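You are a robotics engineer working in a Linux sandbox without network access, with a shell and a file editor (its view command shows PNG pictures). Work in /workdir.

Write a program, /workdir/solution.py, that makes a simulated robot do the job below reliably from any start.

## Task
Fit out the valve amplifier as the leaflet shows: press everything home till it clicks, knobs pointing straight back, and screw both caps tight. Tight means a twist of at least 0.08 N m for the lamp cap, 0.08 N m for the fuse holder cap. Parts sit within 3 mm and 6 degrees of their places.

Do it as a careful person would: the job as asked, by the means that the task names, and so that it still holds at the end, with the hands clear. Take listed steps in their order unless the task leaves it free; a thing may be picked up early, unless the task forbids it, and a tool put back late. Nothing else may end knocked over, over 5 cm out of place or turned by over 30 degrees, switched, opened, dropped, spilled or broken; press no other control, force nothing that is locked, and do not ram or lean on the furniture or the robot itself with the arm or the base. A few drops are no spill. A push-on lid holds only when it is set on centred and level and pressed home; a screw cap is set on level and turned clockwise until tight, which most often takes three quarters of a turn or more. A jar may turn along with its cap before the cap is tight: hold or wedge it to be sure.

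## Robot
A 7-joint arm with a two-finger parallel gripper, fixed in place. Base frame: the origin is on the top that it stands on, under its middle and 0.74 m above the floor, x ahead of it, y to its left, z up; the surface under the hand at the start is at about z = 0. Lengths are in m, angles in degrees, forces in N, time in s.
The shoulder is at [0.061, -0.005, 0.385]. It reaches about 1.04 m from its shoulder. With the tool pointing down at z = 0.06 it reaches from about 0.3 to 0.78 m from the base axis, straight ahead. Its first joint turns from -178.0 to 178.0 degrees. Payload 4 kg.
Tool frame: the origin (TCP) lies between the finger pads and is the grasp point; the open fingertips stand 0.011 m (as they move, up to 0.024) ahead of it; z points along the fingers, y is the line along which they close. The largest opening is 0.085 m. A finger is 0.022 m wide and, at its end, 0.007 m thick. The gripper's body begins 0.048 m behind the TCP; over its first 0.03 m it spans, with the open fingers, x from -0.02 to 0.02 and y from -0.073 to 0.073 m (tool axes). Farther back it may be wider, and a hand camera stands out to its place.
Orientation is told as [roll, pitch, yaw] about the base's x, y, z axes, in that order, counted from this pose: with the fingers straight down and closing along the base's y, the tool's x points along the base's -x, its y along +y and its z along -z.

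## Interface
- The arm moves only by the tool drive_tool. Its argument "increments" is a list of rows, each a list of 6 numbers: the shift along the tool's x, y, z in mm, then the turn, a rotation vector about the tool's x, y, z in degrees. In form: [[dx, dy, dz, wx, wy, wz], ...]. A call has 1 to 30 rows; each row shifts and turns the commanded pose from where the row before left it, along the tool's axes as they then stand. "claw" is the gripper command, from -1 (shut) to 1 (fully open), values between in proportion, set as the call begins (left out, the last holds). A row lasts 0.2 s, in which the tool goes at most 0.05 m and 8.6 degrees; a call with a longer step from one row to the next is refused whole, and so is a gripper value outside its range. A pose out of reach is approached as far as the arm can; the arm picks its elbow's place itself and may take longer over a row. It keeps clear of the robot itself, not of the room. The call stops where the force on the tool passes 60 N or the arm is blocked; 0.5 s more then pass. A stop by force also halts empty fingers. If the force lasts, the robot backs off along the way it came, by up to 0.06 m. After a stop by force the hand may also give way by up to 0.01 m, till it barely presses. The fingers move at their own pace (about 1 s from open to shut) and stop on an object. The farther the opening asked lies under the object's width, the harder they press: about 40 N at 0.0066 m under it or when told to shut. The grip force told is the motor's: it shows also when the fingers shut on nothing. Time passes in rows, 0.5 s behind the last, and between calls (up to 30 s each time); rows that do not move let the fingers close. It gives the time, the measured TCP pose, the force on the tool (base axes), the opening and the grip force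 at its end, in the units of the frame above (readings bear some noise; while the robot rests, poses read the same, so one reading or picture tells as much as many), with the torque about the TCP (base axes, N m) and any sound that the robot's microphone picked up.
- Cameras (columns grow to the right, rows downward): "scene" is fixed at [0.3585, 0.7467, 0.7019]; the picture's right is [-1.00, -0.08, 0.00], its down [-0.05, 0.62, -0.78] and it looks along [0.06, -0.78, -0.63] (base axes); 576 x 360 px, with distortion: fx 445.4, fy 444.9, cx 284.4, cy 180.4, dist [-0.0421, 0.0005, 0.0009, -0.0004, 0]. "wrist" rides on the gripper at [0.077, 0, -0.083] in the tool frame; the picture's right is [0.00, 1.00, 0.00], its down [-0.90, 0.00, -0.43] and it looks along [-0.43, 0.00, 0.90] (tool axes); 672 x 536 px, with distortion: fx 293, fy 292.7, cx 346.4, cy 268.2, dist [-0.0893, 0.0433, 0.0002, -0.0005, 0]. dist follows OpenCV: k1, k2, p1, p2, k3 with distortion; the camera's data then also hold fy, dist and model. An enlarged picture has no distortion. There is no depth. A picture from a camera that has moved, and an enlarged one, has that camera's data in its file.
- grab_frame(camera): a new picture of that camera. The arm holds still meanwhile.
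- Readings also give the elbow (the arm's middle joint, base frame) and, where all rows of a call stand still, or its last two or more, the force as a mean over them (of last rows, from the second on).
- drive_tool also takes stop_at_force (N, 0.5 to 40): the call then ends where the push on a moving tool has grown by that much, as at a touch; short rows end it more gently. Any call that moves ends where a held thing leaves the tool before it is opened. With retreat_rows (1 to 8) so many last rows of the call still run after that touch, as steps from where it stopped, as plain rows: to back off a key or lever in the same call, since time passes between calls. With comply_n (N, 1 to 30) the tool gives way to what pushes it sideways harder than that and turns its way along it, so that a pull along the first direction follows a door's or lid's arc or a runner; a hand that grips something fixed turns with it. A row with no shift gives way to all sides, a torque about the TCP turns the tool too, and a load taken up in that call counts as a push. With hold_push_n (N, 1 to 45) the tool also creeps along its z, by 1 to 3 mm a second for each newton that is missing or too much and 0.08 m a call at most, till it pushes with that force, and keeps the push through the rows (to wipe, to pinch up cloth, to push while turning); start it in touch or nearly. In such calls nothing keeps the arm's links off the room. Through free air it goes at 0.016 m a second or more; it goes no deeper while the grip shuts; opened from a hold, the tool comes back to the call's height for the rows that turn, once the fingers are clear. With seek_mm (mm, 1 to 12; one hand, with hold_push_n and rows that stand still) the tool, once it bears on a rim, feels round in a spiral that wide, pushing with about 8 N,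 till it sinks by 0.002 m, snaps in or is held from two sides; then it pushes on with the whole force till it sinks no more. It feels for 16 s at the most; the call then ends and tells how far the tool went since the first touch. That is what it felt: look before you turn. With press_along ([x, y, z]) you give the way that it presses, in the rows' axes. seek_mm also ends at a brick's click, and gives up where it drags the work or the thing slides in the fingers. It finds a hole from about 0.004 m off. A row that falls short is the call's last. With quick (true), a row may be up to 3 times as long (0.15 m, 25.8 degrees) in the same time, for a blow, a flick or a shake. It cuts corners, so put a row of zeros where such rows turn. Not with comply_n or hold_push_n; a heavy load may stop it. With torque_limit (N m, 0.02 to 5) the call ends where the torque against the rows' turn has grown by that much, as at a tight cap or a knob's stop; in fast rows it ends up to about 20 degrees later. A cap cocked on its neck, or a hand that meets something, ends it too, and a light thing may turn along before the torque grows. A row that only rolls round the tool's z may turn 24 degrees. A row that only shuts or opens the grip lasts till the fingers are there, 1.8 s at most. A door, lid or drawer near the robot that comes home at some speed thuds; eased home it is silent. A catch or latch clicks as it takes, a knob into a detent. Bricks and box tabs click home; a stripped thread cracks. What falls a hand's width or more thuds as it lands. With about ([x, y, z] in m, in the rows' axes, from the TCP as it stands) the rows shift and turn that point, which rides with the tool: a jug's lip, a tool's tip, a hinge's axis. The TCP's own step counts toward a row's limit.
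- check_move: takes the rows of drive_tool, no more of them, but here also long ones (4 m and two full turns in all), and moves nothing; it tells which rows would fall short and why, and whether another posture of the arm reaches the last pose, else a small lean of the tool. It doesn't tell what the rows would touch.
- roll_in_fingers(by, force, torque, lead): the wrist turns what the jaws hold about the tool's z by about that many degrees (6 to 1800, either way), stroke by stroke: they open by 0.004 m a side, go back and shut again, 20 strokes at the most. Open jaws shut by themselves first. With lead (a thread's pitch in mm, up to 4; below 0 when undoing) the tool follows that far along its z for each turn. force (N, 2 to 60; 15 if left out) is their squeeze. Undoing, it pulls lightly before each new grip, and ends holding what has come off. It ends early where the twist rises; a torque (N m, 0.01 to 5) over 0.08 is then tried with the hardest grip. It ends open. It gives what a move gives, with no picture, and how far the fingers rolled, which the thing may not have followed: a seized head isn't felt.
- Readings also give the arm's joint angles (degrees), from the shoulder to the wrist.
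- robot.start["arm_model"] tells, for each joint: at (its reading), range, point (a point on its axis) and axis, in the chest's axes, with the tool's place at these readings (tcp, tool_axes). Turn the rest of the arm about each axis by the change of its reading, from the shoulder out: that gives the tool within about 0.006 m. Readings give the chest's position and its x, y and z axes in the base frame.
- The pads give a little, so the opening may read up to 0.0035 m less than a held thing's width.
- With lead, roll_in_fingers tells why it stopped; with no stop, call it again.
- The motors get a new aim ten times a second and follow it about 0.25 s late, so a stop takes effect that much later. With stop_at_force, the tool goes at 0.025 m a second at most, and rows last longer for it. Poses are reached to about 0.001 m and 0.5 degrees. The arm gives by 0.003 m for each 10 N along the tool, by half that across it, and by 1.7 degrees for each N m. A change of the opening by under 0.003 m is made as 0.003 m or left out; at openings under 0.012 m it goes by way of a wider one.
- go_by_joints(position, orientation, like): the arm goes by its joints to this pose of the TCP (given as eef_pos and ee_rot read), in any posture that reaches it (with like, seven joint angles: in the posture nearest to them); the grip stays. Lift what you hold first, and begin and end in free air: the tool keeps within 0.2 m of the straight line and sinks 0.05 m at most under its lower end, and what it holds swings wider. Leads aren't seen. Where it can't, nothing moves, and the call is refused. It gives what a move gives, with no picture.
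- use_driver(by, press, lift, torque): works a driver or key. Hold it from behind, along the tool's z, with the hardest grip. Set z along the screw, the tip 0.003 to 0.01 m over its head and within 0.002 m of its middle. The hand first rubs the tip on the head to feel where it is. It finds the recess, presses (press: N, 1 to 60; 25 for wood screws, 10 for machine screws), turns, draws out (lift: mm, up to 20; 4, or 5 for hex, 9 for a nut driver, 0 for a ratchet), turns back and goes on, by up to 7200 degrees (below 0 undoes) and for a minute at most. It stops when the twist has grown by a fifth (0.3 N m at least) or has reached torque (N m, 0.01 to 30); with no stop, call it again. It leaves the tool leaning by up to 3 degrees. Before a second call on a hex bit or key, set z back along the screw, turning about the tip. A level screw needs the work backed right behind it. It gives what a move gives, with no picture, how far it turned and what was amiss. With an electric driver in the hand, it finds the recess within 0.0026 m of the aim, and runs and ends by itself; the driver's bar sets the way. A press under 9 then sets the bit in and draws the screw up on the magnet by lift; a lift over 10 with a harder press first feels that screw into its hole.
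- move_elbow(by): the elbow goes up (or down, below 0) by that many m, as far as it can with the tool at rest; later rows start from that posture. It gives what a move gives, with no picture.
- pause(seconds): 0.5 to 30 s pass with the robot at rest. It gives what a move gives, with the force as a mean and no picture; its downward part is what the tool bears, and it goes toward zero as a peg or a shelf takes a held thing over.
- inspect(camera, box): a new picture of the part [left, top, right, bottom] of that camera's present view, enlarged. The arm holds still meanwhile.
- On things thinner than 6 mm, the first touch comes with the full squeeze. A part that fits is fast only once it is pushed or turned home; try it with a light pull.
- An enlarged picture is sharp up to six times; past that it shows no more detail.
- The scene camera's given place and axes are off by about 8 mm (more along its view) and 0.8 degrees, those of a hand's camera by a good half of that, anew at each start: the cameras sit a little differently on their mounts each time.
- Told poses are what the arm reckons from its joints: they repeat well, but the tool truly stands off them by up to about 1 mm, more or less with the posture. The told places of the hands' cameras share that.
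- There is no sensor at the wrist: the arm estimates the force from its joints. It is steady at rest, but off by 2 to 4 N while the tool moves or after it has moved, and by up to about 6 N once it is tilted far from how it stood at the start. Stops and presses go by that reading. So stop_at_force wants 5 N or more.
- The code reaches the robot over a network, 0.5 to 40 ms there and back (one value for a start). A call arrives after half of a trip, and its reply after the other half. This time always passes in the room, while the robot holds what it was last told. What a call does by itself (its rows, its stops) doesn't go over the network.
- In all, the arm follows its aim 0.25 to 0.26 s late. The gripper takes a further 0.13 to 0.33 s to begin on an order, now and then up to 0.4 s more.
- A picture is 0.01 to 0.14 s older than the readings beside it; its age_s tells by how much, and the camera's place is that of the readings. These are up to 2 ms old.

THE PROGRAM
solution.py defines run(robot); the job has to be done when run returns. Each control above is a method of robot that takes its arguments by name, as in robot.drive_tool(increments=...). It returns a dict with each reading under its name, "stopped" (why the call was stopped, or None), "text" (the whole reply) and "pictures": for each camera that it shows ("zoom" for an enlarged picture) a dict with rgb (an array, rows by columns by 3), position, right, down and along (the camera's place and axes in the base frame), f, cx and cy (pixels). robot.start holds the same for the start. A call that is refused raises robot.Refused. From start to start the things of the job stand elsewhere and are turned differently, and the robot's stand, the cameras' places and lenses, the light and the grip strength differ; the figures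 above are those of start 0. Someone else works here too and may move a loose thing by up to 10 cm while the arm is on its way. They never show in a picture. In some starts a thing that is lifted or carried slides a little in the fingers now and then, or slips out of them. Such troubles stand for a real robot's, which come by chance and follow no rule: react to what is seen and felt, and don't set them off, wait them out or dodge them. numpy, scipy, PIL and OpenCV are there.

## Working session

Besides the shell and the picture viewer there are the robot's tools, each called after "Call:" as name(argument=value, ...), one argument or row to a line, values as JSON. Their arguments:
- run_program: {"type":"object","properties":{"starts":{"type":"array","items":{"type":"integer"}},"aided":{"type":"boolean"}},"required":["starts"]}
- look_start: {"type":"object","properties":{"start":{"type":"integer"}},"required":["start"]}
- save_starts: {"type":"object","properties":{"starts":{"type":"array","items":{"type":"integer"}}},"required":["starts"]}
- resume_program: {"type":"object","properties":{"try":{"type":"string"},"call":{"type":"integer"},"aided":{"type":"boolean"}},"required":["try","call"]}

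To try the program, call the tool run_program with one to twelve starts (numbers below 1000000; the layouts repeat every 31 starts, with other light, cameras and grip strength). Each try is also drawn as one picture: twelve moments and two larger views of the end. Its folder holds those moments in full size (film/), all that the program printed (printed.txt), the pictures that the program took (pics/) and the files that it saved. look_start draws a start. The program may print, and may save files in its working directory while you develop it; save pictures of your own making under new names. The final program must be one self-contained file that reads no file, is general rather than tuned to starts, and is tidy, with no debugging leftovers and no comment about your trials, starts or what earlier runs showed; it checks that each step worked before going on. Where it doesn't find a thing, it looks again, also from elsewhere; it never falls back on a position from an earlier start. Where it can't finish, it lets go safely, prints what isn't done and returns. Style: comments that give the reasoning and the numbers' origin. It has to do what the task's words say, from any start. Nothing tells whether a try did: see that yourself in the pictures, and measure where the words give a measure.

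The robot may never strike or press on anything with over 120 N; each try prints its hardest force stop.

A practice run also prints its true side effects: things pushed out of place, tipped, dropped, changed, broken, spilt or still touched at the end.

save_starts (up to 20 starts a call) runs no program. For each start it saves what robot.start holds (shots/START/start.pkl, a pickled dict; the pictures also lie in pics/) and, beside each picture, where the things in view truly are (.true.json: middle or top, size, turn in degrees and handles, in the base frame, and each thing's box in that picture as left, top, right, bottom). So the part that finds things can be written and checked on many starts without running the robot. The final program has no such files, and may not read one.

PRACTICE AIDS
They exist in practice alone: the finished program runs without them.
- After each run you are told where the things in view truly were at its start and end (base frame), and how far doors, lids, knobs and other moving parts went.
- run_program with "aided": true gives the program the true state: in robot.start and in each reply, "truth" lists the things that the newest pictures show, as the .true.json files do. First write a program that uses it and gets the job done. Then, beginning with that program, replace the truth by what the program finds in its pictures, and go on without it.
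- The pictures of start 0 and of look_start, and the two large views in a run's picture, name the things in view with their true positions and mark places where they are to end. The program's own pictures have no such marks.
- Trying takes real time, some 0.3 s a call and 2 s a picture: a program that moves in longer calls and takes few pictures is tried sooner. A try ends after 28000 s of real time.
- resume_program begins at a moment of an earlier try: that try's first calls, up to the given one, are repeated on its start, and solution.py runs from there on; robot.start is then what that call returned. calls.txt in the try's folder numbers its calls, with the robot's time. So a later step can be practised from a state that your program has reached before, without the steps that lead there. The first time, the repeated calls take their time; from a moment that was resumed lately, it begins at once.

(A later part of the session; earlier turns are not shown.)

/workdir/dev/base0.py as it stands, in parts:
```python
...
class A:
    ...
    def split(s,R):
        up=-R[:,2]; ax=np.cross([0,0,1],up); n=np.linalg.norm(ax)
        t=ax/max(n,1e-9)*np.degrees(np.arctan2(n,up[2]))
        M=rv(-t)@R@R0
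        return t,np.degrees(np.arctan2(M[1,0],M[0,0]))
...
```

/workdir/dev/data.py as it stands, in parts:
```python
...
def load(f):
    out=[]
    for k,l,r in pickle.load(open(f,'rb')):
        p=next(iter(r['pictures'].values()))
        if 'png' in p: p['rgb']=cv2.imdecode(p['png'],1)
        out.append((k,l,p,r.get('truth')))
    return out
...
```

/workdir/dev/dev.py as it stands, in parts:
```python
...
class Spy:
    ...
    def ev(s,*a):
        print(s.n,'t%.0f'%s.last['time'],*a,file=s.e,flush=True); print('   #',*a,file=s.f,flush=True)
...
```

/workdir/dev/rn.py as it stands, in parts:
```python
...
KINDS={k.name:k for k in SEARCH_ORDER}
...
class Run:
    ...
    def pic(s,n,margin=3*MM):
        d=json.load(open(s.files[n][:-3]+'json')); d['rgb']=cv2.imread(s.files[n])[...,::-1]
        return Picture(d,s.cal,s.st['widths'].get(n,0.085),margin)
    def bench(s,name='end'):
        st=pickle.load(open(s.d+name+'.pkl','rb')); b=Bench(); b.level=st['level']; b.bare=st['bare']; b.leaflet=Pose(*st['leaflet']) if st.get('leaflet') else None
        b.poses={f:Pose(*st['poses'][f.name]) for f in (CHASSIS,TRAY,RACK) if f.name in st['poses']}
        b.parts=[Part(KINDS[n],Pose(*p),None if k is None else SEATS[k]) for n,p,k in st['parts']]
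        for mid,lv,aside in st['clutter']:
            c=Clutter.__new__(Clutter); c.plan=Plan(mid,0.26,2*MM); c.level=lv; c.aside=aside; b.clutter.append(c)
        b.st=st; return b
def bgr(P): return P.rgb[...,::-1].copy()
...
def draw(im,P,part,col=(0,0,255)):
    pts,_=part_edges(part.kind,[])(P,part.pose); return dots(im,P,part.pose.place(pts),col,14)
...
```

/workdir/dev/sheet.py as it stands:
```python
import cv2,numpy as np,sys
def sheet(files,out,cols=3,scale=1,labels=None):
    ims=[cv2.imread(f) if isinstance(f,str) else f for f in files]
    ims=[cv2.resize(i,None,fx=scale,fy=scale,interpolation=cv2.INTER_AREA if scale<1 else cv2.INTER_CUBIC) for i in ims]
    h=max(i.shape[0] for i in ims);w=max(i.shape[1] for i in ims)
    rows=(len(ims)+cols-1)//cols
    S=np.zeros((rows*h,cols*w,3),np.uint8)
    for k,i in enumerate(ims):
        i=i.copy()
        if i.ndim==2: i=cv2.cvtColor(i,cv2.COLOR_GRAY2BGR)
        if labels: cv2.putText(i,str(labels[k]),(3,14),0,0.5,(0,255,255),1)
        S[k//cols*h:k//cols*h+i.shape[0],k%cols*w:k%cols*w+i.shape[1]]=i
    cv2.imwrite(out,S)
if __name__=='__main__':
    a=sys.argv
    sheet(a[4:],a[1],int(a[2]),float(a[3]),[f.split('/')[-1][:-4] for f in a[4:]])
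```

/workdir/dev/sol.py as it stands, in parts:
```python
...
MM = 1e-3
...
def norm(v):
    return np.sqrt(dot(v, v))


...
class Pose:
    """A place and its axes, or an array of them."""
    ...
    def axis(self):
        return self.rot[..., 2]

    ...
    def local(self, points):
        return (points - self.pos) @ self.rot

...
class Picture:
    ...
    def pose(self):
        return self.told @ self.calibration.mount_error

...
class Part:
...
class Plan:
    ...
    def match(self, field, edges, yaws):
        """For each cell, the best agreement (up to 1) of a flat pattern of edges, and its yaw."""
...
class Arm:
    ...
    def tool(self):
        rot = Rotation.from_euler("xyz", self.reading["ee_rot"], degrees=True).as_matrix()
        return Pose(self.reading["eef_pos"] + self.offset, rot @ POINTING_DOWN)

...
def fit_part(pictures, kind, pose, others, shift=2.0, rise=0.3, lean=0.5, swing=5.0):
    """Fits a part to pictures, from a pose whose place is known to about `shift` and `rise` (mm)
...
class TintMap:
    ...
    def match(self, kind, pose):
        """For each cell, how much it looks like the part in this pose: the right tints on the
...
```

Call:
run_program(
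  starts=[177,176,175,173,178,179,180,181],
)

```text
start 177: the program ran to its end; ended at 1185 s after 751 calls; force stops 0; side effects: none; picture: runs/037_start177/film.png
truly, at the start (base frame, m): amplifier chassis middle [0.283, 0.174, 0.057], turned -91.0 degrees; preamp valve middle [0.191, 0.543, 0.011], turned 105.0 degrees; valve shield middle [0.361, -0.109, 0.022], turned 171.0 degrees; preamp valve middle [0.238, 0.472, 0.041], turned -90.0 degrees; valve shield middle [0.348, -0.165, 0.039], turned -90.0 degrees; preamp valve middle [0.238, 0.412, 0.041], turned -90.0 degrees; valve shield middle [0.517, -0.195, 0.014], turned -172.0 degrees; power valve middle [0.3, 0.532, 0.05], turned -90.0 degrees; power valve middle [0.3, 0.472, 0.05], turned -90.0 degrees; rectifier valve middle [0.3, 0.412, 0.055], turned -90.0 degrees; amplifier knob middle [0.298, -0.097, 0.017], turned -70.0 degrees; amplifier knob middle [0.298, -0.159, 0.017], turned -125.0 degrees; amplifier knob middle [0.298, -0.221, 0.017], turned -40.0 degrees; amplifier knob middle [0.255, -0.109, 0.017], turned -100.0 degrees; amplifier knob middle [0.255, -0.171, 0.017], turned -60.0 degrees; amplifier knob middle [0.255, -0.233, 0.017], turned -145.0 degrees
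truly, at the end (base frame, m): amplifier chassis middle [0.283, 0.174, 0.057], turned -91.0 degrees; valve shield middle [0.282, 0.269, 0.083], turned 151.0 degrees; valve shield middle [0.282, 0.324, 0.083], turned 32.0 degrees; valve shield middle [0.281, 0.214, 0.083], turned -164.0 degrees; power valve middle [0.28, 0.087, 0.094], turned -106.0 degrees; power valve middle [0.28, 0.149, 0.094], turned -121.0 degrees; rectifier valve middle [0.279, 0.024, 0.099], turned -165.0 degrees; amplifier knob middle [0.214, 0.11, 0.064], turned -91.0 degrees; amplifier knob middle [0.216, 0.33, 0.064], turned -91.0 degrees; amplifier knob middle [0.215, 0.198, 0.064], turned -93.0 degrees; amplifier knob middle [0.215, 0.154, 0.064], turned -92.0 degrees; amplifier knob middle [0.215, 0.242, 0.064], turned -92.0 degrees; amplifier knob middle [0.216, 0.286, 0.064], turned -91.0 degrees; lamp cap middle [0.214, 0.06, 0.073], turned -46.0 degrees; fuse holder cap middle [0.213, 0.013, 0.079], turned -45.0 degrees; knob board middle [0.28, -0.165, 0.01], turned -90.0 degrees
done 19 t1185 cpu71 calls 751 rss 464 0 troubles

start 176: the program ran to its end; ended at 1411 s after 896 calls; force stops 0; side effects: none; picture: runs/037_start176/film.png
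truly, at the start (base frame, m): amplifier chassis middle [0.28, 0.21, 0.057], turned -90.0 degrees; preamp valve middle [0.238, 0.582, 0.041], turned -90.0 degrees; valve shield middle [0.345, -0.012, 0.022], turned 127.0 degrees; preamp valve middle [0.238, 0.522, 0.041], turned -90.0 degrees; valve shield middle [0.375, -0.101, 0.022], turned -140.0 degrees; preamp valve middle [0.195, 0.43, 0.01], turned -166.0 degrees; valve shield middle [0.348, -0.18, 0.039], turned -90.0 degrees; power valve middle [0.3, 0.582, 0.05], turned -90.0 degrees; power valve middle [0.3, 0.522, 0.05], turned -90.0 degrees; rectifier valve middle [0.3, 0.462, 0.055], turned -90.0 degrees; amplifier knob middle [0.298, -0.047, 0.017], turned -70.0 degrees; amplifier knob middle [0.298, -0.109, 0.017], turned -125.0 degrees; amplifier knob middle [0.308, -0.162, 0.017], turned -174.0 degrees; amplifier knob middle [0.246, -0.066, 0.017], turned -170.0 degrees; amplifier knob middle [0.255, -0.121, 0.017], turned -60.0 degrees; amplifier knob middle [0.255, -0.183, 0.017], turned -145.0 degrees
truly, at the end (base frame, m): amplifier chassis middle [0.28, 0.21, 0.057], turned -90.0 degrees; valve shield middle [0.278, 0.25, 0.083], turned 1.0 degrees; valve shield middle [0.278, 0.305, 0.083], turned -29.0 degrees; valve shield middle [0.278, 0.36, 0.083], turned 105.0 degrees; power valve middle [0.278, 0.123, 0.094], turned -120.0 degrees; power valve middle [0.278, 0.185, 0.094], turned -165.0 degrees; rectifier valve middle [0.277, 0.06, 0.099], turned -165.0 degrees; amplifier knob middle [0.212, 0.233, 0.064], turned -91.0 degrees; amplifier knob middle [0.212, 0.321, 0.064], turned -90.0 degrees; amplifier knob middle [0.212, 0.189, 0.064], turned -90.0 degrees; amplifier knob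 middle [0.212, 0.145, 0.064], turned -89.0 degrees; amplifier knob middle [0.212, 0.277, 0.064], turned -90.0 degrees; amplifier knob middle [0.212, 0.365, 0.064], turned -90.0 degrees; lamp cap middle [0.212, 0.095, 0.073], turned -45.0 degrees; fuse holder cap middle [0.212, 0.048, 0.079], turned -45.0 degrees; knob board middle [0.28, -0.115, 0.01], turned -90.0 degrees
done 19 t1411 cpu86 calls 896 rss 528 2 troubles 610:the preamp valve is not where it should  | 707:the shield has shifted

start 175: the program ran to its end; ended at 1236 s after 781 calls; force stops 0; side effects: none; picture: runs/037_start175/film.png
truly, at the start (base frame, m): amplifier chassis middle [0.28, 0.21, 0.057], turned -90.0 degrees; preamp valve middle [0.234, 0.59, 0.041], turned -96.0 degrees; valve shield middle [0.367, -0.032, 0.022], turned -149.0 degrees; preamp valve middle [0.228, 0.53, 0.041], turned -96.0 degrees; valve shield middle [0.348, -0.115, 0.039], turned -90.0 degrees; preamp valve middle [0.175, 0.484, 0.011], turned -77.0 degrees; valve shield middle [0.348, -0.18, 0.039], turned -90.0 degrees; power valve middle [0.296, 0.583, 0.05], turned -96.0 degrees; power valve middle [0.289, 0.523, 0.05], turned -96.0 degrees; rectifier valve middle [0.283, 0.464, 0.055], turned -96.0 degrees; amplifier knob middle [0.298, -0.047, 0.017], turned -70.0 degrees; amplifier knob middle [0.298, -0.109, 0.017], turned -125.0 degrees; amplifier knob middle [0.298, -0.171, 0.017], turned -40.0 degrees; amplifier knob middle [0.255, -0.059, 0.017], turned -100.0 degrees; amplifier knob middle [0.255, -0.121, 0.017], turned -60.0 degrees; amplifier knob middle [0.255, -0.183, 0.017], turned -145.0 degrees
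truly, at the end (base frame, m): amplifier chassis middle [0.28, 0.21, 0.057], turned -90.0 degrees; valve shield middle [0.278, 0.25, 0.083], turned -15.0 degrees; valve shield middle [0.278, 0.305, 0.083], turned -16.0 degrees; preamp valve middle [0.278, 0.251, 0.081], turned -26.0 degrees; valve shield middle [0.278, 0.36, 0.083], turned 29.0 degrees; power valve middle [0.278, 0.123, 0.094], turned -120.0 degrees; power valve middle [0.278, 0.185, 0.094], turned -120.0 degrees; rectifier valve middle [0.277, 0.06, 0.099], turned -180.0 degrees; amplifier knob middle [0.212, 0.189, 0.064], turned -89.0 degrees; amplifier knob middle [0.212, 0.365, 0.064], turned -89.0 degrees; amplifier knob middle [0.212, 0.277, 0.064], turned -91.0 degrees; amplifier knob middle [0.212, 0.233, 0.064], turned -92.0 degrees; amplifier knob middle [0.212, 0.321, 0.064], turned -90.0 degrees; amplifier knob middle [0.212, 0.145, 0.064], turned -89.0 degrees; lamp cap middle [0.212, 0.095, 0.073], turned -58.0 degrees; fuse holder cap middle [0.212, 0.048, 0.079], turned -45.0 degrees
done 19 t1236 cpu68 calls 781 rss 529 1 troubles 599:the preamp valve has shifted

start 173: the program ran to its end; ended at 1634 s after 1078 calls; force stops 0; side effects: none; picture: runs/037_start173/film.png
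truly, at the start (base frame, m): amplifier chassis middle [0.352, -0.043, 0.057], turned -130.0 degrees; preamp valve middle [0.574, 0.251, 0.041], turned -132.0 degrees; valve shield middle [0.273, -0.246, 0.014], turned 47.0 degrees; preamp valve middle [0.534, 0.207, 0.041], turned -132.0 degrees; valve shield middle [0.165, -0.327, 0.039], turned -135.0 degrees; preamp valve middle [0.494, 0.162, 0.041], turned -132.0 degrees; valve shield middle [0.155, -0.389, 0.02], turned -89.0 degrees; power valve middle [0.62, 0.21, 0.05], turned -132.0 degrees; power valve middle [0.58, 0.165, 0.05], turned -132.0 degrees; rectifier valve middle [0.54, 0.121, 0.055], turned -132.0 degrees; amplifier knob middle [0.178, -0.244, 0.017], turned -115.0 degrees; amplifier knob middle [0.134, -0.288, 0.017], turned -170.0 degrees; amplifier knob middle [0.125, -0.35, 0.017], turned -35.0 degrees; amplifier knob middle [0.139, -0.222, 0.017], turned -145.0 degrees; amplifier knob middle [0.095, -0.266, 0.017], turned -105.0 degrees; amplifier knob middle [0.051, -0.31, 0.017], turned 170.0 degrees
truly, at the end (base frame, m): amplifier chassis middle [0.352, -0.043, 0.057], turned -130.0 degrees; valve shield middle [0.229, -0.401, 0.014], turned 150.0 degrees; preamp valve middle [0.376, -0.011, 0.081], turned 80.0 degrees; valve shield middle [0.447, 0.073, 0.083], turned 170.0 degrees; power valve middle [0.62, 0.21, 0.05], turned -132.0 degrees; power valve middle [0.58, 0.165, 0.05], turned -132.0 degrees; rectifier valve middle [0.54, 0.121, 0.055], turned -132.0 degrees; amplifier knob middle [0.286, -0.016, 0.064], turned -130.0 degrees; amplifier knob middle [0.258, -0.049, 0.064], turned -129.0 degrees; lamp cap middle [0.226, -0.088, 0.073], turned -85.0 degrees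; fuse holder cap middle [0.196, -0.124, 0.079], turned 94.0 degrees; amplifier leaflet middle [0.486, -0.303, 0.133], turned -132.0 degrees; knob board middle [0.103, -0.267, 0.01], turned -140.0 degrees; masking tape roll middle [0.318, -0.573, 0.01], turned -135.0 degrees; blue tour t-shirt middle [-0.032, -0.444, 0.046], its own corners (two of the hem, then the upper outer ends) [[0.067, -0.404, 0.002], [0.032, -0.414, 0.002], [0.007, -0.343, 0.028], [0.018, -0.358, 0.004]], the middle of its top edge [-0.089, -0.47, 0.078], 12% lying open; copper wire spool middle [0.18, -0.732, 0.025], turned -115.0 degrees
done 15 t1634 cpu115 calls 1078 rss 540 15 troubles 286:the bulb is not where it should be | 343:the fingers met something | 371:the fingers met something

start 178: the program ran to its end; ended at 1205 s after 799 calls; force stops 0; side effects: none; picture: runs/037_start178/film.png
truly, at the start (base frame, m): amplifier chassis middle [0.291, 0.119, 0.057], turned -90.0 degrees; mains fuse middle [0.208, -0.245, 0.024], turned -90.0 degrees; preamp valve middle [0.238, 0.492, 0.041], turned -91.0 degrees; valve shield middle [0.348, -0.15, 0.039], turned -90.0 degrees; preamp valve middle [0.188, 0.394, 0.011], turned 112.0 degrees; valve shield middle [0.348, -0.215, 0.039], turned -90.0 degrees; preamp valve middle [0.237, 0.372, 0.041], turned -91.0 degrees; valve shield middle [0.348, -0.28, 0.039], turned -90.0 degrees; power valve middle [0.3, 0.491, 0.05], turned -91.0 degrees; power valve middle [0.3, 0.431, 0.05], turned -91.0 degrees; rectifier valve middle [0.299, 0.371, 0.055], turned -91.0 degrees; amplifier knob middle [0.298, -0.147, 0.017], turned -70.0 degrees; amplifier knob middle [0.298, -0.209, 0.017], turned -125.0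 degrees; amplifier knob middle [0.298, -0.271, 0.017], turned -40.0 degrees; amplifier knob middle [0.255, -0.159, 0.017], turned -100.0 degrees; amplifier knob middle [0.255, -0.221, 0.017], turned -60.0 degrees
truly, at the end (base frame, m): amplifier chassis middle [0.291, 0.119, 0.057], turned -90.0 degrees; valve shield middle [0.288, 0.214, 0.083], turned 60.0 degrees; preamp valve middle [0.288, 0.159, 0.081], turned 32.0 degrees; valve shield middle [0.288, 0.269, 0.083], turned 1.0 degrees; valve shield middle [0.288, 0.159, 0.083], turned 0.0 degrees; power valve middle [0.289, 0.032, 0.094], turned -165.0 degrees; power valve middle [0.289, 0.094, 0.094], turned -135.0 degrees; rectifier valve middle [0.29, -0.031, 0.099], turned -165.0 degrees; amplifier knob middle [0.223, 0.054, 0.064], turned -92.0 degrees; amplifier knob middle [0.222, 0.274, 0.064], turned -90.0 degrees; amplifier knob middle [0.223, 0.098, 0.064], turned -89.0 degrees; amplifier knob middle [0.223, 0.142, 0.064], turned -89.0 degrees; amplifier knob middle [0.222, 0.186, 0.064], turned -89.0 degrees; amplifier knob middle [0.222, 0.23, 0.064], turned -91.0 degrees; lamp cap middle [0.224, 0.004, 0.073], turned -44.0 degrees; fuse holder cap middle [0.224, -0.043, 0.079], turned -60.0 degrees
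done 19 t1204 cpu69 calls 799 rss 519 1 troubles 215:the part slipped out of the fingers

start 179: the program ran to its end; ended at 1193 s after 757 calls; force stops 1, the hardest at 60 N; side effects: none; picture: runs/037_start179/film.png
truly, at the start (base frame, m): amplifier chassis middle [0.289, 0.226, 0.057], turned -89.0 degrees; preamp valve middle [0.242, 0.587, 0.041], turned -93.0 degrees; valve shield middle [0.348, -0.05, 0.039], turned -90.0 degrees; preamp valve middle [0.239, 0.527, 0.041], turned -93.0 degrees; valve shield middle [0.357, -0.094, 0.022], turned 156.0 degrees; preamp valve middle [0.188, 0.489, 0.011], turned 61.0 degrees; valve shield middle [0.493, -0.102, 0.014], turned 23.0 degrees; power valve middle [0.304, 0.584, 0.05], turned -93.0 degrees; power valve middle [0.301, 0.524, 0.05], turned -93.0 degrees; rectifier valve middle [0.298, 0.464, 0.055], turned -93.0 degrees; amplifier knob middle [0.298, -0.047, 0.017], turned -70.0 degrees; amplifier knob middle [0.298, -0.109, 0.017], turned -125.0 degrees; amplifier knob middle [0.298, -0.171, 0.017], turned -40.0 degrees; amplifier knob middle [0.248, -0.076, 0.017], turned -47.0 degrees; amplifier knob middle [0.255, -0.121, 0.017], turned -60.0 degrees; amplifier knob middle [0.255, -0.183, 0.017], turned -145.0 degrees
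truly, at the end (base frame, m): amplifier chassis middle [0.289, 0.226, 0.057], turned -89.0 degrees; valve shield middle [0.284, 0.376, 0.083], turned -149.0 degrees; valve shield middle [0.286, 0.266, 0.083], turned -29.0 degrees; preamp valve middle [0.286, 0.266, 0.081], turned -14.0 degrees; valve shield middle [0.285, 0.321, 0.083], turned -150.0 degrees; power valve middle [0.287, 0.201, 0.094], turned -74.0 degrees; power valve middle [0.288, 0.139, 0.094], turned -119.0 degrees; rectifier valve middle [0.289, 0.076, 0.099], turned -104.0 degrees; amplifier knob middle [0.22, 0.248, 0.064], turned -90.0 degrees; amplifier knob middle [0.219, 0.335, 0.064], turned -89.0 degrees; amplifier knob middle [0.221, 0.204, 0.064], turned -89.0 degrees; amplifier knob middle [0.222, 0.16, 0.064], turned -89.0 degrees; amplifier knob middle [0.22, 0.292, 0.064], turned -89.0 degrees; amplifier knob middle [0.218, 0.379, 0.064], turned -89.0 degrees; lamp cap middle [0.223, 0.11, 0.073], turned -29.0 degrees; fuse holder cap middle [0.223, 0.063, 0.079], turned -44.0 degrees
done 19 t1193 cpu72 calls 757 rss 501 0 troubles

start 180: the program ran to its end; ended at 1302 s after 820 calls; force stops 0; side effects: none; picture: runs/037_start180/film.png
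truly, at the start (base frame, m): amplifier chassis middle [0.425, 0.027, 0.057], turned -138.0 degrees; preamp valve middle [0.659, 0.313, 0.041], turned -133.0 degrees; valve shield middle [0.299, -0.166, 0.021], turned 135.0 degrees; preamp valve middle [0.619, 0.268, 0.041], turned -133.0 degrees; valve shield middle [0.221, -0.278, 0.022], turned 47.0 degrees; preamp valve middle [0.587, 0.321, 0.011], turned 55.0 degrees; valve shield middle [0.179, -0.327, 0.022], turned -155.0 degrees; power valve middle [0.705, 0.271, 0.05], turned -133.0 degrees; power valve middle [0.665, 0.227, 0.05], turned -133.0 degrees; rectifier valve middle [0.624, 0.182, 0.055], turned -133.0 degrees; amplifier knob middle [0.248, -0.173, 0.017], turned -115.0 degrees; amplifier knob middle [0.204, -0.217, 0.017], turned -170.0 degrees; amplifier knob middle [0.161, -0.261, 0.017], turned -85.0 degrees; amplifier knob middle [0.209, -0.151, 0.017], turned -145.0 degrees; amplifier knob middle [0.166, -0.195, 0.017], turned -105.0 degrees; amplifier knob middle [0.122, -0.239, 0.017], turned 170.0 degrees
truly, at the end (base frame, m): amplifier chassis middle [0.425, 0.026, 0.057], turned -138.0 degrees; valve shield middle [0.454, 0.055, 0.083], turned -93.0 degrees; power valve middle [0.36, -0.031, 0.094], turned -153.0 degrees; power valve middle [0.406, 0.011, 0.094], turned -138.0 degrees; rectifier valve middle [0.313, -0.073, 0.099], turned -145.0 degrees; amplifier knob middle [0.331, 0.033, 0.064], turned -138.0 degrees; amplifier knob middle [0.396, 0.092, 0.064], turned -136.0 degrees; amplifier knob middle [0.429, 0.122, 0.064], turned -138.0 degrees; amplifier knob middle [0.364, 0.063, 0.064], turned -137.0 degrees; amplifier knob middle [0.462, 0.152, 0.064], turned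 -137.0 degrees; lamp cap middle [0.294, -0.001, 0.073], turned -92.0 degrees; fuse holder cap middle [0.26, -0.032, 0.079], turned -78.0 degrees; knob board middle [0.187, -0.209, 0.01], turned -135.0 degrees; amplifier leaflet middle [0.559, -0.193, 0.133], turned -138.0 degrees
done 19 t1302 cpu77 calls 820 rss 521 0 troubles

start 181: the program ran to its end; ended at 1419 s after 872 calls; force stops 0; side effects: none; picture: runs/037_start181/film.png
truly, at the start (base frame, m): amplifier chassis middle [0.28, 0.21, 0.057], turned -90.0 degrees; preamp valve middle [0.168, 0.618, 0.01], turned 172.0 degrees; valve shield middle [0.348, -0.05, 0.039], turned -90.0 degrees; preamp valve middle [0.238, 0.522, 0.041], turned -90.0 degrees; valve shield middle [0.368, -0.107, 0.022], turned 86.0 degrees; preamp valve middle [0.196, 0.429, 0.01], turned -160.0 degrees; valve shield middle [0.341, -0.174, 0.022], turned -125.0 degrees; power valve middle [0.306, 0.632, 0.016], turned 31.0 degrees; power valve middle [0.3, 0.522, 0.05], turned -90.0 degrees; rectifier valve middle [0.35, 0.45, 0.015], turned -169.0 degrees; amplifier knob middle [0.298, -0.047, 0.017], turned -70.0 degrees; amplifier knob middle [0.298, -0.109, 0.017], turned -125.0 degrees; amplifier knob middle [0.298, -0.171, 0.017], turned -40.0 degrees; amplifier knob middle [0.255, -0.059, 0.017], turned -100.0 degrees; amplifier knob middle [0.255, -0.121, 0.017], turned -60.0 degrees; amplifier knob middle [0.255, -0.183, 0.017], turned -145.0 degrees
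truly, at the end (base frame, m): amplifier chassis middle [0.28, 0.21, 0.057], turned -90.0 degrees; valve shield middle [0.278, 0.36, 0.083], turned 103.0 degrees; valve shield middle [0.278, 0.25, 0.083], turned -76.0 degrees; valve shield middle [0.278, 0.305, 0.083], turned -135.0 degrees; power valve middle [0.278, 0.123, 0.094], turned -15.0 degrees; power valve middle [0.278, 0.185, 0.094], turned -30.0 degrees; rectifier valve middle [0.277, 0.06, 0.099], turned 15.0 degrees; amplifier knob middle [0.212, 0.233, 0.064], turned -91.0 degrees; amplifier knob middle [0.212, 0.277, 0.064], turned -90.0 degrees; amplifier knob middle [0.212, 0.145, 0.064], turned -90.0 degrees; amplifier knob middle [0.212, 0.365, 0.064], turned -90.0 degrees; amplifier knob middle [0.212, 0.321, 0.064], turned -90.0 degrees; amplifier knob middle [0.212, 0.189, 0.064], turned -92.0 degrees; lamp cap middle [0.212, 0.095, 0.073], turned -29.0 degrees; fuse holder cap middle [0.212, 0.048, 0.079], turned -45.0 degrees; amplifier leaflet middle [0.523, 0.14, 0.133], turned -96.0 degrees
done 19 t1418 cpu91 calls 872 rss 550 2 troubles 689:the shield has shifted | 701:the part slipped out of the fingers
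```

```bash
cd /workdir; awk '$1>270' runs/037_start173/ev.txt | cut -c1-170 | grep -v "^\S* \S*  \(held\|refit\|grip\)" | head -150
```

```text
274 t403  glance bulb 20/0 d (1.1 6.7 0.0) a3.5 z4.2   FAIL
286 t423  glance3 bulb 11/0 d (-0.2 5.7 0.7) a0.8 z4.2   FAIL
286 t423 TROUBLE the bulb is not where it should be
306 t451 located tray (104.2 -267.2 -0.1) -139.6
324 t476 study (104.2 -267.2) missing {'bulb': 1}
324 t476 study (-39.7 -257.5) missing {'bulb': 1}
335 t501 examine bulb (-31 -278 4) LY-74/87 91/83 ok 
335 t501 PLAN bulb (-31 -278 4) LY-74/87 c9.7 a90 h28 tilt3 -> lay cpu3
339 t513  glance bulb 97/90 d (-0.0 0.1 -0.0) a0.1 z4.0   
343 t518 TROUBLE the fingers met something
363 t543 study (-28.3 -290.8) missing {}
363 t543 PLAN bulb (-31 -278 4) LY-75/86 c8.9 a90 h29 tilt4 -> lay cpu3
367 t552  glance bulb 88/87 d (-0.3 0.9 -0.0) a0.7 z4.1   
371 t557 TROUBLE the fingers met something
391 t583 study (-28.0 -291.6) missing {}
391 t583 PLAN bulb (-31 -278 5) LY-76/86 c10.7 DRAG (-22.5 39.0 0.0) tilt0 cpu4
395 t592  glance bulb 91/89 d (-0.3 0.1 0.0) a1.3 z4.0   
402 t602  glance bulb 93/91 d (-0.1 -2.4 -0.0) a1.2 z4.0   
402 t602 PLAN bulb (-54 -242 4) LY-73/86 c7.7 a52 h12 tilt34 -> seat cpu3
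406 t609  glance bulb 92/92 d (-0.1 0.2 -0.0) a0.3 z4.0   
414 t618  sound dz-0.1 tool-0.6
425 t634  inserted foot (-0.0 -0.4 58.0) clicks 0
428 t636  glance bulb 86/32 d (0.1 -0.3 -0.2) a0.3 z53.0   
442 t655  top press True
442 t655 == seat 8 fuse cap
442 t655 PLAN fuse cap (74 -191 18) up2 c0.6 a22 h6 tilt21 -> seat cpu0
446 t660  glance fuse cap 78/63 d (-0.8 0.1 -0.0) a0.1 z8.6   
457 t674  inserted foot (0.4 -0.7 71.5) clicks 0
460 t676  glance fuse cap 94/64 d (-0.1 -0.0 -0.3) a0.7 z70.5   
460 t676  stroke tilt23 sweep105
539 t820  screwed True
540 t820  glance fuse cap 96/55 d (0.0 -0.2 -0.9) a0.2 z67.7   
540 t820 == seat 9 lamp cap
540 t820 PLAN lamp cap (112 -168 22) up0 c1.1 a15 h6 tilt15 -> seat cpu0
544 t824  glance lamp cap 79/39 d (-0.6 0.9 0.0) a0.0 z7.8   
556 t838  inserted foot (0.6 -0.6 61.3) clicks 0
559 t840  glance lamp cap 94/46 d (0.8 -0.6 0.9) a0.2 z61.9   
559 t840  stroke tilt22 sweep105
644 t995  screwed True
645 t995  glance lamp cap 85/40 d (0.5 -0.3 -0.1) a0.1 z58.6   
645 t995 == seat 10 preamp valve
645 t995 PLAN preamp valve (494 162 40) up1 c0.2 a0 h24 tilt1 -> seat cpu0
649 t1001  glance preamp valve 69/83 d (0.1 0.1 0.0) a0.1 z12.8   
664 t1018  inserted foot (0.1 0.0 53.3) clicks 1
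666 t1021 == seat 11 preamp valve
666 t1021 PLAN preamp valve (575 251 40) up0 c0.2 a0 h24 tilt0 -> seat cpu0
670 t1025  glance preamp valve 71/82 d (-0.0 0.3 0.0) a0.1 z12.7   
685 t1044  inserted foot (0.6 0.2 52.8) clicks 1
687 t1047 == seat 12 preamp valve
687 t1047 PLAN preamp valve (535 207 40) up0 c0.2 a0 h24 tilt0 -> seat cpu0
692 t1056  glance preamp valve 80/73 d (-0.2 0.1 0.0) a0.1 z12.6   
708 t1079  inserted foot (0.5 0.2 53.6) clicks 1
710 t1082 == seat 13 shield
710 t1082 PLAN shield (148 -318 38) up0 c0.2 a0 h24 tilt0 -> seat cpu0
714 t1087  glance shield 88/80 d (-1.4 0.4 -0.1) a0.2 z7.4   
729 t1109  inserted foot (-0.3 -0.2 50.8) clicks 1
731 t1112 == seat 14 shield
731 t1112 PLAN shield (155 -388 19) LY92/79 c4.8 END a90 h31 tilt11 -> lay cpu3
735 t1121  glance shield 27/53 d (-1.5 4.1 0.0) a3.9 z13.5   FAIL
746 t1140  glance3 shield 22/59 d (-1.3 5.3 -0.7) a3.0 z13.5   FAIL
746 t1140 TROUBLE the shield is not where it should be
764 t1158 study (156.0 -388.6) missing {'shield': 1}
774 t1174 examine shield (142 -384 18) LY107/81 80/85 ok 
774 t1174 PLAN shield (142 -384 18) LY107/81 c3.7 a68 h44 tilt13 -> seat cpu1
779 t1189  glance shield 66/96 d (-0.2 0.4 -0.1) a0.0 z13.5   
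782 t1192  sound dz0.0 tool0.5
796 t1217  inserted foot (1.8 -2.2 52.4) clicks 1
798 t1220 == seat 15 shield
798 t1220 PLAN shield (273 -245 13) LY-43/90 c5.6 END a90 h31 tilt15 -> lay cpu2
804 t1235  glance shield 80/64 d (0.2 0.3 -0.1) a0.1 z13.4   
807 t1239  sound dz0.0 tool0.2
813 t1250 TROUBLE something is in the way
832 t1274 study (225.5 -363.2) missing {}
836 t1283 TROUBLE something is in the way
854 t1306 study (225.5 -363.2) missing {}
858 t1315 TROUBLE something is in the way
876 t1338 study (225.5 -363.2) missing {}
880 t1347 TROUBLE something is in the way
899 t1372 study (225.5 -363.2) missing {}
903 t1380 TROUBLE something is in the way
921 t1404 study (225.5 -363.2) missing {}
925 t1412 TROUBLE something is in the way
943 t1435 study (225.5 -363.2) missing {}
947 t1444 TROUBLE something is in the way
965 t1467 study (225.5 -363.2) missing {}
969 t1476 TROUBLE something is in the way
987 t1499 study (225.5 -363.2) missing {}
991 t1508 TROUBLE something is in the way
1009 t1532 study (225.5 -363.2) missing {}
1013 t1540 TROUBLE something is in the way
1032 t1565 study (225.5 -363.2) missing {}
1036 t1574 TROUBLE something is in the way
1054 t1597 study (225.5 -363.2) missing {}
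1058 t1605 GAVE UP gave up on the shield
1065 t1614  glance shield 35/20 d (1.2 -0.1 0.1) a1.1 z25.6   FAIL
1077 t1632  glance3 shield 23/0 d (-2.7 2.1 0.2) a0.6 z25.6   FAIL
```

```bash
cd /workdir; awk '$1>=798 && $1<=840' runs/037_start173/ev.txt | cut -c1-170; grep -n "" runs/037_start173/log.txt | awk -F: '{print}' | grep -E "^[0-9]+:(80[4-9]|81[0-4]|83[3-7]) " | cut -d: -f2- | cut -c1-200; python3 dev/rn.py 3 0.66 37:173 804 811 816 817 821 834
```

```text
798 t1220 == seat 15 shield
798 t1220 PLAN shield (273 -245 13) LY-43/90 c5.6 END a90 h31 tilt15 -> lay cpu2
804 t1235  glance shield 80/64 d (0.2 0.3 -0.1) a0.1 z13.4   
807 t1239  sound dz0.0 tool0.2
808 t1241  grip w61.1/62.0 f38 off (0.3 -0.1 -0.4)
813 t1250 TROUBLE something is in the way
832 t1274 study (225.5 -363.2) missing {}
836 t1283 TROUBLE something is in the way
804 inspect
805 drive incre=8 stop_=7.0 t 1237.5 [269.2, -250.0, 38.3] [0, -15, 47] F [2.2, -0.2, 3.3] Tz 0.0 w 74.1 0 q [-73, 52, -12, 125, -26, 10, -42]  
806 drive incre=2 stop_=7.0 t 1238.5 [269.5, -250.6, 30.9] [0, -15, 47] F [2.3, -0.7, 2.6] Tz 0.0 w 74.1 0 q [-73, 53, -13, 125, -26, 9, -42]  
807 drive incre=2 stop_=7.0 t 1239.3 [268.5, -249.0, 26.5] [0, -15, 47] F [3.0, -1.5, 1.2] Tz 0.14 w 74.1 0 q [-73, 54, -13, 125, -26, 8, -42]  
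808 drive incre=1 claw=0.15 t 1240.7 [268.7, -250.4, 26.6] [0, -15, 47] F [3.2, -1.4, 0.4] Tz -0.01 w 61.1 38 q [-73, 54, -13, 125, -26, 8, -42]  
809 drive incre=4 t 1242.0 [268.6, -249.8, 46.0] [0, -15, 47] F [3.5, -0.5, 1.5] Tz -0.04 w 61.1 38 q [-73, 51, -12, 126, -26, 11, -42]  
810 drive incre=14 t 1245.5 [207.0, -389.0, 137.4] [-1, 0, -30] F [2.2, -0.8, -0.2] Tz -0.07 w 61.1 38 q [-49, 40, 30, 113, -33, 35, -109]  
811 go_by  t 1247.4 [207.0, -389.5, 135.7] [0, 0, -30] F [1.5, -1.9, -0.8] Tz 0.04 w 61.1 38 q [-64, 38, 8, 112, -10, 30, -130]  
812 drive incre=3 t 1248.5 [206.1, -390.2, 53.7] [0, 0, -30] F [0.6, -2.8, -0.2] Tz 0.02 w 61.1 38 q [-66, 49, 5, 113, -12, 19, -130]  
813 drive incre=5 stop_=7.0 t 1250.2 [207.3, -389.8, 38.3] [0, -1, -30] F [0.4, 0.4, 1.4] Tz 0.02 w 61.1 38 q [-67, 51, 4, 113, -12, 16, -129]  stopped in row 5: the force on the tool changed by as mu
814 drive incre=20 t 1254.8 [218.8, -391.3, 221.9] [0, 2, 75] F [2.3, 0.0, 0.6] Tz 0.03 w 61.1 38 q [-81, 29, -20, 108, 16, 44, -53]  
833 drive incre=13 t 1278.5 [207.8, -389.4, 113.0] [0, 0, -30] F [0.5, -2.0, 0.1] Tz 0.04 w 61.6 38 q [-52, 43, 26, 113, -34, 32, -108]  
834 go_by  t 1280.4 [206.5, -390.1, 113.3] [0, 0, -30] F [1.3, -1.1, 0.5] Tz -0.17 w 61.6 38 q [-65, 41, 7, 113, -11, 27, -130]  
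835 drive incre=2 t 1281.3 [206.7, -388.8, 53.6] [0, 0, -30] F [1.5, -1.2, 0.9] Tz 0.07 w 61.6 38 q [-65, 49, 6, 113, -13, 19, -128]  
836 drive incre=5 stop_=7.0 t 1283.0 [208.1, -390.2, 38.3] [0, 0, -30] F [0.3, -1.7, 0.8] Tz -0.04 w 61.6 38 q [-66, 51, 5, 113, -14, 17, -127]  stopped in row 5: the force on the tool changed by as m
837 drive incre=20 t 1287.7 [217.4, -391.3, 222.1] [0, 2, 75] F [2.9, -0.7, -1.5] Tz -0.11 w 61.6 38 q [-80, 29, -17, 108, 14, 43, -51]  
```

View /workdir/view/a.png

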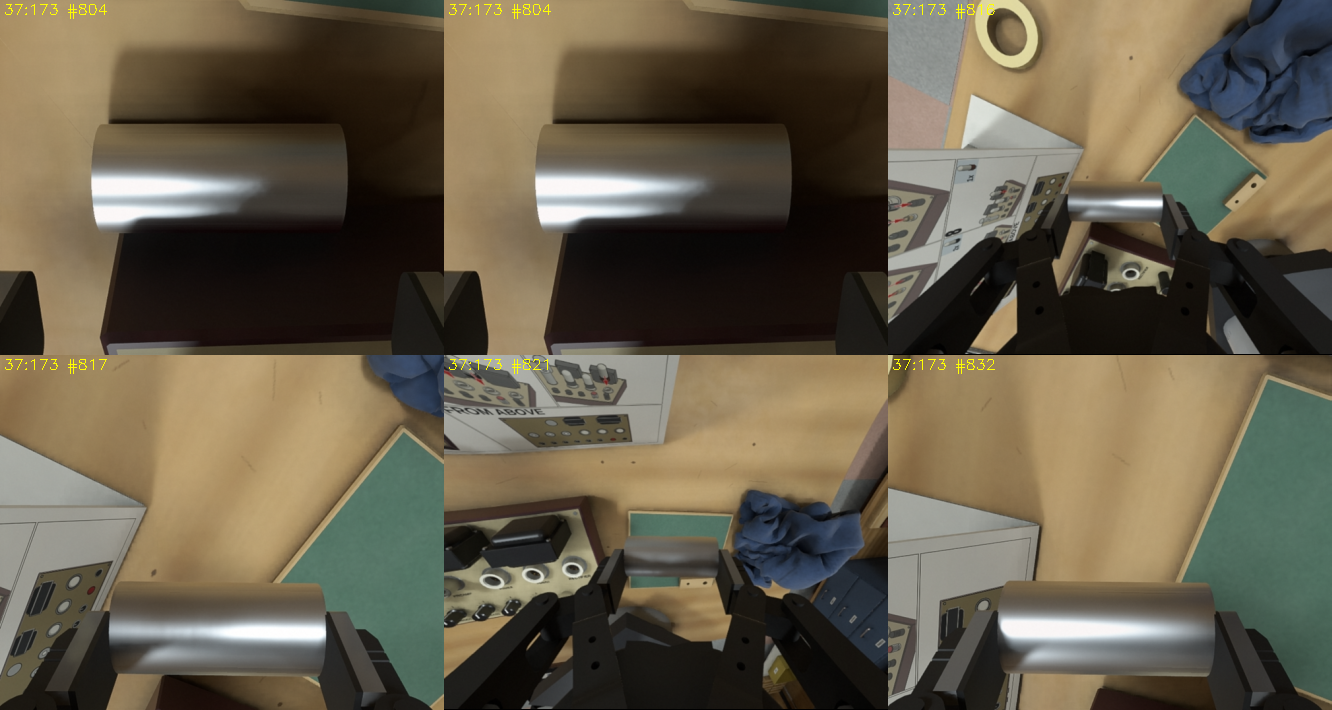

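```bash
cd /workdir; cat dev/rn.py; ls runs/037_start173/*.pkl | tr '\n' ' '
```

```text
from sol import *
import pickle,glob,json,os,time,sys
from sheet import sheet
CAMERA_MOUNT = Pose([0.077, 0, -0.083], about(Y, -25.47) @ about(UP, 90))
KINDS={k.name:k for k in SEARCH_ORDER}
def rundir(r): return glob.glob('/workdir/runs/%03d_start%s/'%(int(r.split(':')[0]),r.split(':')[1] if ':' in r else '*'))[0]
class Run:
    def __init__(s,r):
        s.d=rundir(r); f=s.d+'end.pkl'
        if not os.path.exists(f): f=sorted(glob.glob(s.d+'[spt][0-9]*.pkl'),key=lambda x:x[-8:])[-1]
        s.st=pickle.load(open(f,'rb')); s.cal=Calibration(Pose(*s.st["mount"]) if "mount" in s.st else CAMERA_MOUNT,Pose(*s.st["err"]),s.st["plate"])
        files=sorted([f for f in glob.glob(s.d+'pics/*.png') if not os.path.basename(f).startswith('000')],key=lambda f:int(os.path.basename(f).split('_')[0]))
        calls=[int(l.split()[0]) for l in open(s.d+'calls.txt') if l.split()[-1] in('inspect','grab_frame')]
        mine=[int(l.split()[0]) for l in open(s.d+'log.txt') if l.split()[-1] in('inspect','grab_frame')]
        s.files=dict(zip(mine,files[len(files)-len(mine):] if len(files)>len(mine) else files))
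    def pic(s,n,margin=3*MM):
        d=json.load(open(s.files[n][:-3]+'json')); d['rgb']=cv2.imread(s.files[n])[...,::-1]
        return Picture(d,s.cal,s.st['widths'].get(n,0.085),margin)
    def bench(s,name='end'):
        st=pickle.load(open(s.d+name+'.pkl','rb')); b=Bench(); b.level=st['level']; b.bare=st['bare']; b.leaflet=Pose(*st['leaflet']) if st.get('leaflet') else None
        b.poses={f:Pose(*st['poses'][f.name]) for f in (CHASSIS,TRAY,RACK) if f.name in st['poses']}
        b.parts=[Part(KINDS[n],Pose(*p),None if k is None else SEATS[k]) for n,p,k in st['parts']]
        for mid,lv,aside in st['clutter']:
            c=Clutter.__new__(Clutter); c.plan=Plan(mid,0.26,2*MM); c.level=lv; c.aside=aside; b.clutter.append(c)
        b.st=st; return b
def bgr(P): return P.rgb[...,::-1].copy()
def dots(im,P,pts,col=(0,0,255),r=10):
    for u,v in P.project(pts): cv2.circle(im,(int(u*16),int(v*16)),r,col,-1,cv2.LINE_AA,4)
    return im
def draw(im,P,part,col=(0,0,255)):
    pts,_=part_edges(part.kind,[])(P,part.pose); return dots(im,P,part.pose.place(pts),col,14)
if __name__=='__main__':
    # rn.py cols scale run:start n n n run:start n n ...
    ims=[];lab=[]
    for a in sys.argv[3:]:
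        if ':' in a: R=Run(a); name=a
        else:
            n=max([k for k in R.files if k<=int(a)] or [min(R.files)]); ims.append(R.files[n]); lab.append('%s #%d'%(name,n))
    sheet(ims,'/workdir/view/a.png',int(sys.argv[1]),float(sys.argv[2]),lab)
runs/037_start173/end.pkl runs/037_start173/p0263.pkl runs/037_start173/p0335.pkl runs/037_start173/p0363.pkl runs/037_start173/p0391.pkl runs/037_start173/p0402.pkl runs/037_start173/s0101.pkl runs/037_start173/s0335.pkl runs/037_start173/s0363.pkl runs/037_start173/s0391.pkl runs/037_start173/s0774.pkl runs/037_start173/s0832.pkl runs/037_start173/s0854.pkl runs/037_start173/s0876.pkl runs/037_start173/s0899.pkl runs/037_start173/s0921.pkl runs/037_start173/s0943.pkl runs/037_start173/s0965.pkl runs/037_start173/s0987.pkl runs/037_start173/s1009.pkl runs/037_start173/s1032.pkl runs/037_start173/s1054.pkl runs/037_start173/t0286.pkl runs/037_start173/t0343.pkl runs/037_start173/t0371.pkl runs/037_start173/t0746.pkl runs/037_start173/t0813.pkl runs/037_start173/t0836.pkl runs/037_start173/t0858.pkl runs/037_start173/t0880.pkl runs/037_start173/t0903.pkl runs/037_start173/t0925.pkl runs/037_start173/t0947.pkl runs/037_start173/t0969.pkl runs/037_start173/t0991.pkl runs/037_start173/t1013.pkl runs/037_start173/t1036.pkl 
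```

```bash
cd /workdir/dev; cat > e1.py <<'E'
from rn import *
R=Run('37:173'); b=R.bench('t0813'); kind=KINDS[b.st['load'][0]]; load=Part(kind,Pose(*b.st['load'][1]))
print('believed',(load.middle*1e3).round(1),load.pose.axis.round(2))
ims=[]
for n in (817,821,832):
    P=R.pic(n,0.5*MM); im=bgr(P); part=Part(kind,P.tool@load.pose); draw(im,P,part)
    S=fit_part([P],kind,part.pose,[],shift=4,rise=4,lean=2,swing=2); draw(im,P,S.part,(0,255,0))
    print(n,(P.tool.local(S.part.middle)*1e3).round(1),S.edges,S.tints); ims.append(im)
sheet(ims,'../view/a.png',3,0.66)
E
python3 e1.py; tail -25 ../runs/037_start173/log.txt | cut -c1-190 | head -12
```

```text
believed [-2.3  0.  14. ] [ 0. -1.  0.]
817 [-0.4  0.1 24.2] 0.8694761393554573 0.8121912881547025
821 [ 0.2  0.4 23.5] 0.5962925159532794 0.94724099249926
832 [-0.4  0.2 24.3] 0.8262993295908695 0.8539408132848728
1057 drive incre=3 t 1603.8 [206.8, -389.2, 52.7] [0, 0, -30] F [0.8, 0.2, -0.1] Tz -0.03 w 61.6 38 q [-67, 49, 5, 113, -12, 19, -128]  
1058 drive incre=4 stop_=7.0 t 1605.3 [206.6, -389.6, 39.5] [0, 0, -30] F [1.2, 0.3, 2.0] Tz 0.09 w 61.6 38 q [-66, 51, 5, 113, -13, 16, -128]  stopped in row 4: the force on the tool change
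   # GAVE UP gave up on the shield
1059 drive incre=5 t 1607.4 [207.5, -390.1, 130.1] [0, 0, -30] F [1.8, 0.0, 0.7] Tz -0.07 w 61.6 38 q [-63, 39, 10, 112, -12, 30, -129]  
1060 drive incre=3 t 1608.5 [207.3, -389.5, 52.6] [0, 0, -30] F [2.4, 1.3, 0.3] Tz -0.08 w 61.6 38 q [-66, 49, 5, 113, -13, 19, -128]  
1061 drive incre=4 stop_=7.0 t 1610.0 [207.4, -389.2, 39.9] [0, 0, -30] F [2.9, -0.6, 1.0] Tz -0.01 w 61.6 38 q [-66, 51, 5, 113, -14, 16, -127]  stopped in row 4: the force on the tool chan
1062 drive incre=8 stop_=7.0 t 1610.9 [207.3, -389.0, 39.9] [0, 0, -30] F [1.1, 0.5, 1.6] Tz -0.12 w 61.6 38 q [-66, 51, 5, 113, -14, 16, -127]  stopped in row 2: the force on the tool chang
1063 drive incre=1 claw=0.74 t 1612.0 [207.3, -389.0, 39.8] [0, 0, -30] F [1.9, 0.3, 0.8] Tz -0.09 w 74.4 0 q [-66, 51, 5, 113, -14, 16, -127]  
1064 drive incre=5 t 1613.6 [208.3, -389.8, 86.1] [0, 0, -30] F [0.2, -0.5, -0.1] Tz -0.02 w 74.4 0 q [-64, 44, 7, 113, -14, 23, -127]  
1065 inspect
   #  glance shield 35/20 d (1.2 -0.1 0.1) a1.1 z25.6   FAIL
1066 drive incre=11 t 1616.5 [172.9, -430.5, 171.5] [6, -13, 30] F [2.1, 0.6, 1.1] Tz 0.09 w 74.4 0 q [-90, 43, -13, 94, -1, 54, -69]  
```

View /workdir/view/a.png

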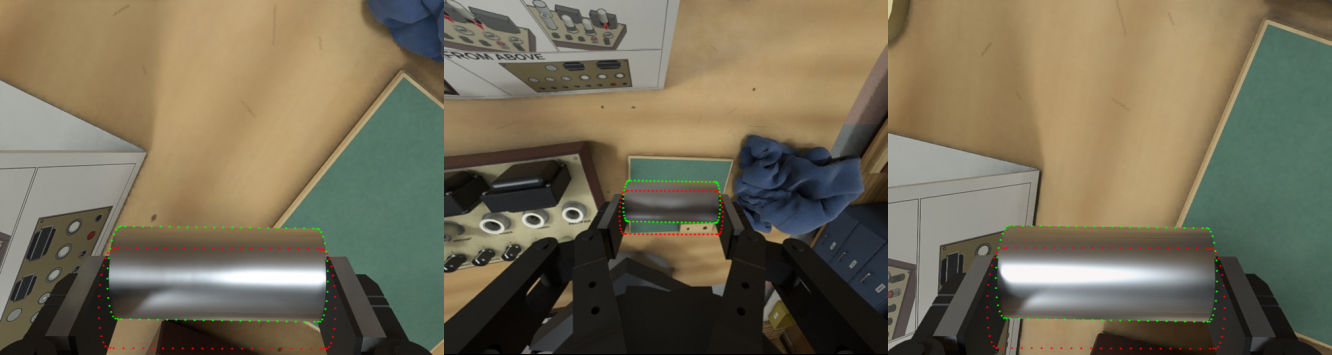

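```bash
cd /workdir; python3 - <<'E'
import glob,re,numpy as np
rows=[];N=0
for f in sorted(glob.glob('runs/0[23][0-9]_start*/ev.txt')):
    if f[5:8] in('028','035') or int(f[5:8])<26: continue
    plan=''
    for l in open(f):
        if ' PLAN ' in l: plan=l.split('PLAN')[1].strip()
        m=re.match(r'(\d+) t\d+  held (\d+)/(\d+) d \((\S+) (\S+) (\S+)\) a(\S+)',l)
        if m:
            N+=1; e,t=int(m[2]),int(m[3]); d=np.array([float(m[k]) for k in(4,5,6)]); cert=e/100*(max(t,0)/100)**.25
            if np.linalg.norm(d)>3.2 or cert<0.36: print(f[5:8],f.split('start')[1][:3],m[1],'%d/%d c%.2f'%(e,t,cert),d,'a',m[7],'|',re.sub(r'\(.*?\) ','',plan)[:52])
print(N)
E
```

```text
026 15/ 136 95/78 c0.89 [-1.2  0.6 -3.7] a 1.9 | knob up0 c1.3 a0 h10 tilt0 -> seat cpu0
027 30/ 741 90/70 c0.82 [-1.   1.7  3.7] a 2.5 | shield LY-120/90 c2.2 a37 h32 tilt53 -> seat cpu0
027 47/ 622 83/38 c0.65 [-0.7  0.1  4.6] a 0.3 | shield up0 c0.2 a0 h24 tilt0 -> seat cpu0
029 68/ 141 59/57 c0.51 [-7.9 -2.4 -6. ] a 1.5 | knob up0 c0.5 a15 h7 tilt15 -> seat cpu0
029 68/ 222 66/33 c0.50 [-5.8  2.2 -6. ] a 2.1 | knob up0 c0.6 a15 h7 tilt15 -> seat cpu0
029 68/ 229 29/33 c0.22 [-5.2  2.7 -4.9] a 1.4 | knob up0 c0.6 a15 h7 tilt15 -> seat cpu0
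029 68/ 235 26/38 c0.20 [-5.4  3.2 -5.5] a 1.4 | knob up0 c0.6 a15 h7 tilt15 -> seat cpu0
029 68/ 339 62/75 c0.58 [-5.   2.  -6.8] a 1.1 | knob up0 c0.9 a8 h3 tilt8 -> seat cpu0
029 68/ 346 39/48 c0.32 [-5.1  2.2 -6.7] a 1.9 | knob up0 c0.9 a8 h3 tilt8 -> seat cpu0
029 68/ 352 33/66 c0.30 [-5.1  2.6 -6.5] a 0.1 | knob up0 c0.9 a8 h3 tilt8 -> seat cpu0
029 68/ 447 47/63 c0.42 [-6.2 -2.  -5.8] a 1.3 | knob up0 c0.5 a15 h7 tilt15 -> seat cpu0
029 68/ 454 34/63 c0.30 [-6.5 -2.9 -5.9] a 0.6 | knob up0 c0.5 a15 h7 tilt15 -> seat cpu0
029 70/ 434 81/65 c0.73 [-0.1 -0.2  3.6] a 0.1 | lamp cap LY-4/90 c2.8 a37 h10 tilt53 -> seat cpu0
029 90/ 618 65/89 c0.63 [-0.2  0.2 -3.2] a 1.5 | preamp valve up0 c0.2 a0 h24 tilt0 -> seat cpu0
031 115 122 98/46 c0.81 [-0.1  0.2  3.6] a 0.4 | knob up0 c0.4 a8 h3 tilt8 -> seat cpu0
031 121 824 93/86 c0.90 [ 1.6 -0.4  5.3] a 4.1 | shield LY-137/89 c2.3 a30 h24 tilt59 -> seat cpu0
032 133 791 36/77 c0.34 [0.3 2.  1.4] a 0.7 | rectifier LY119/92 c2.2 a37 h46 tilt55 -> seat cpu0
033 144 699 91/42 c0.73 [-0.5 -0.6  3.2] a 0.2 | shield up0 c0.2 a0 h24 tilt0 -> seat cpu0
034 157 652 63/80 c0.60 [-3.1  1.6 -0. ] a 5.4 | preamp valve LY133/91 c3.5 a37 h31 tilt54 -> seat cp
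037 173 789 93/39 c0.73 [ 2.4 -3.2  1.2] a 5.6 | shield LY107/81 c3.7 a68 h44 tilt13 -> seat cpu1
037 175 590 53/66 c0.48 [ 3.5 -2.3  0.2] a 5.5 | preamp valve LY-77/90 c7.3 a90 h7 tilt15 -> lay cpu2
1426
```

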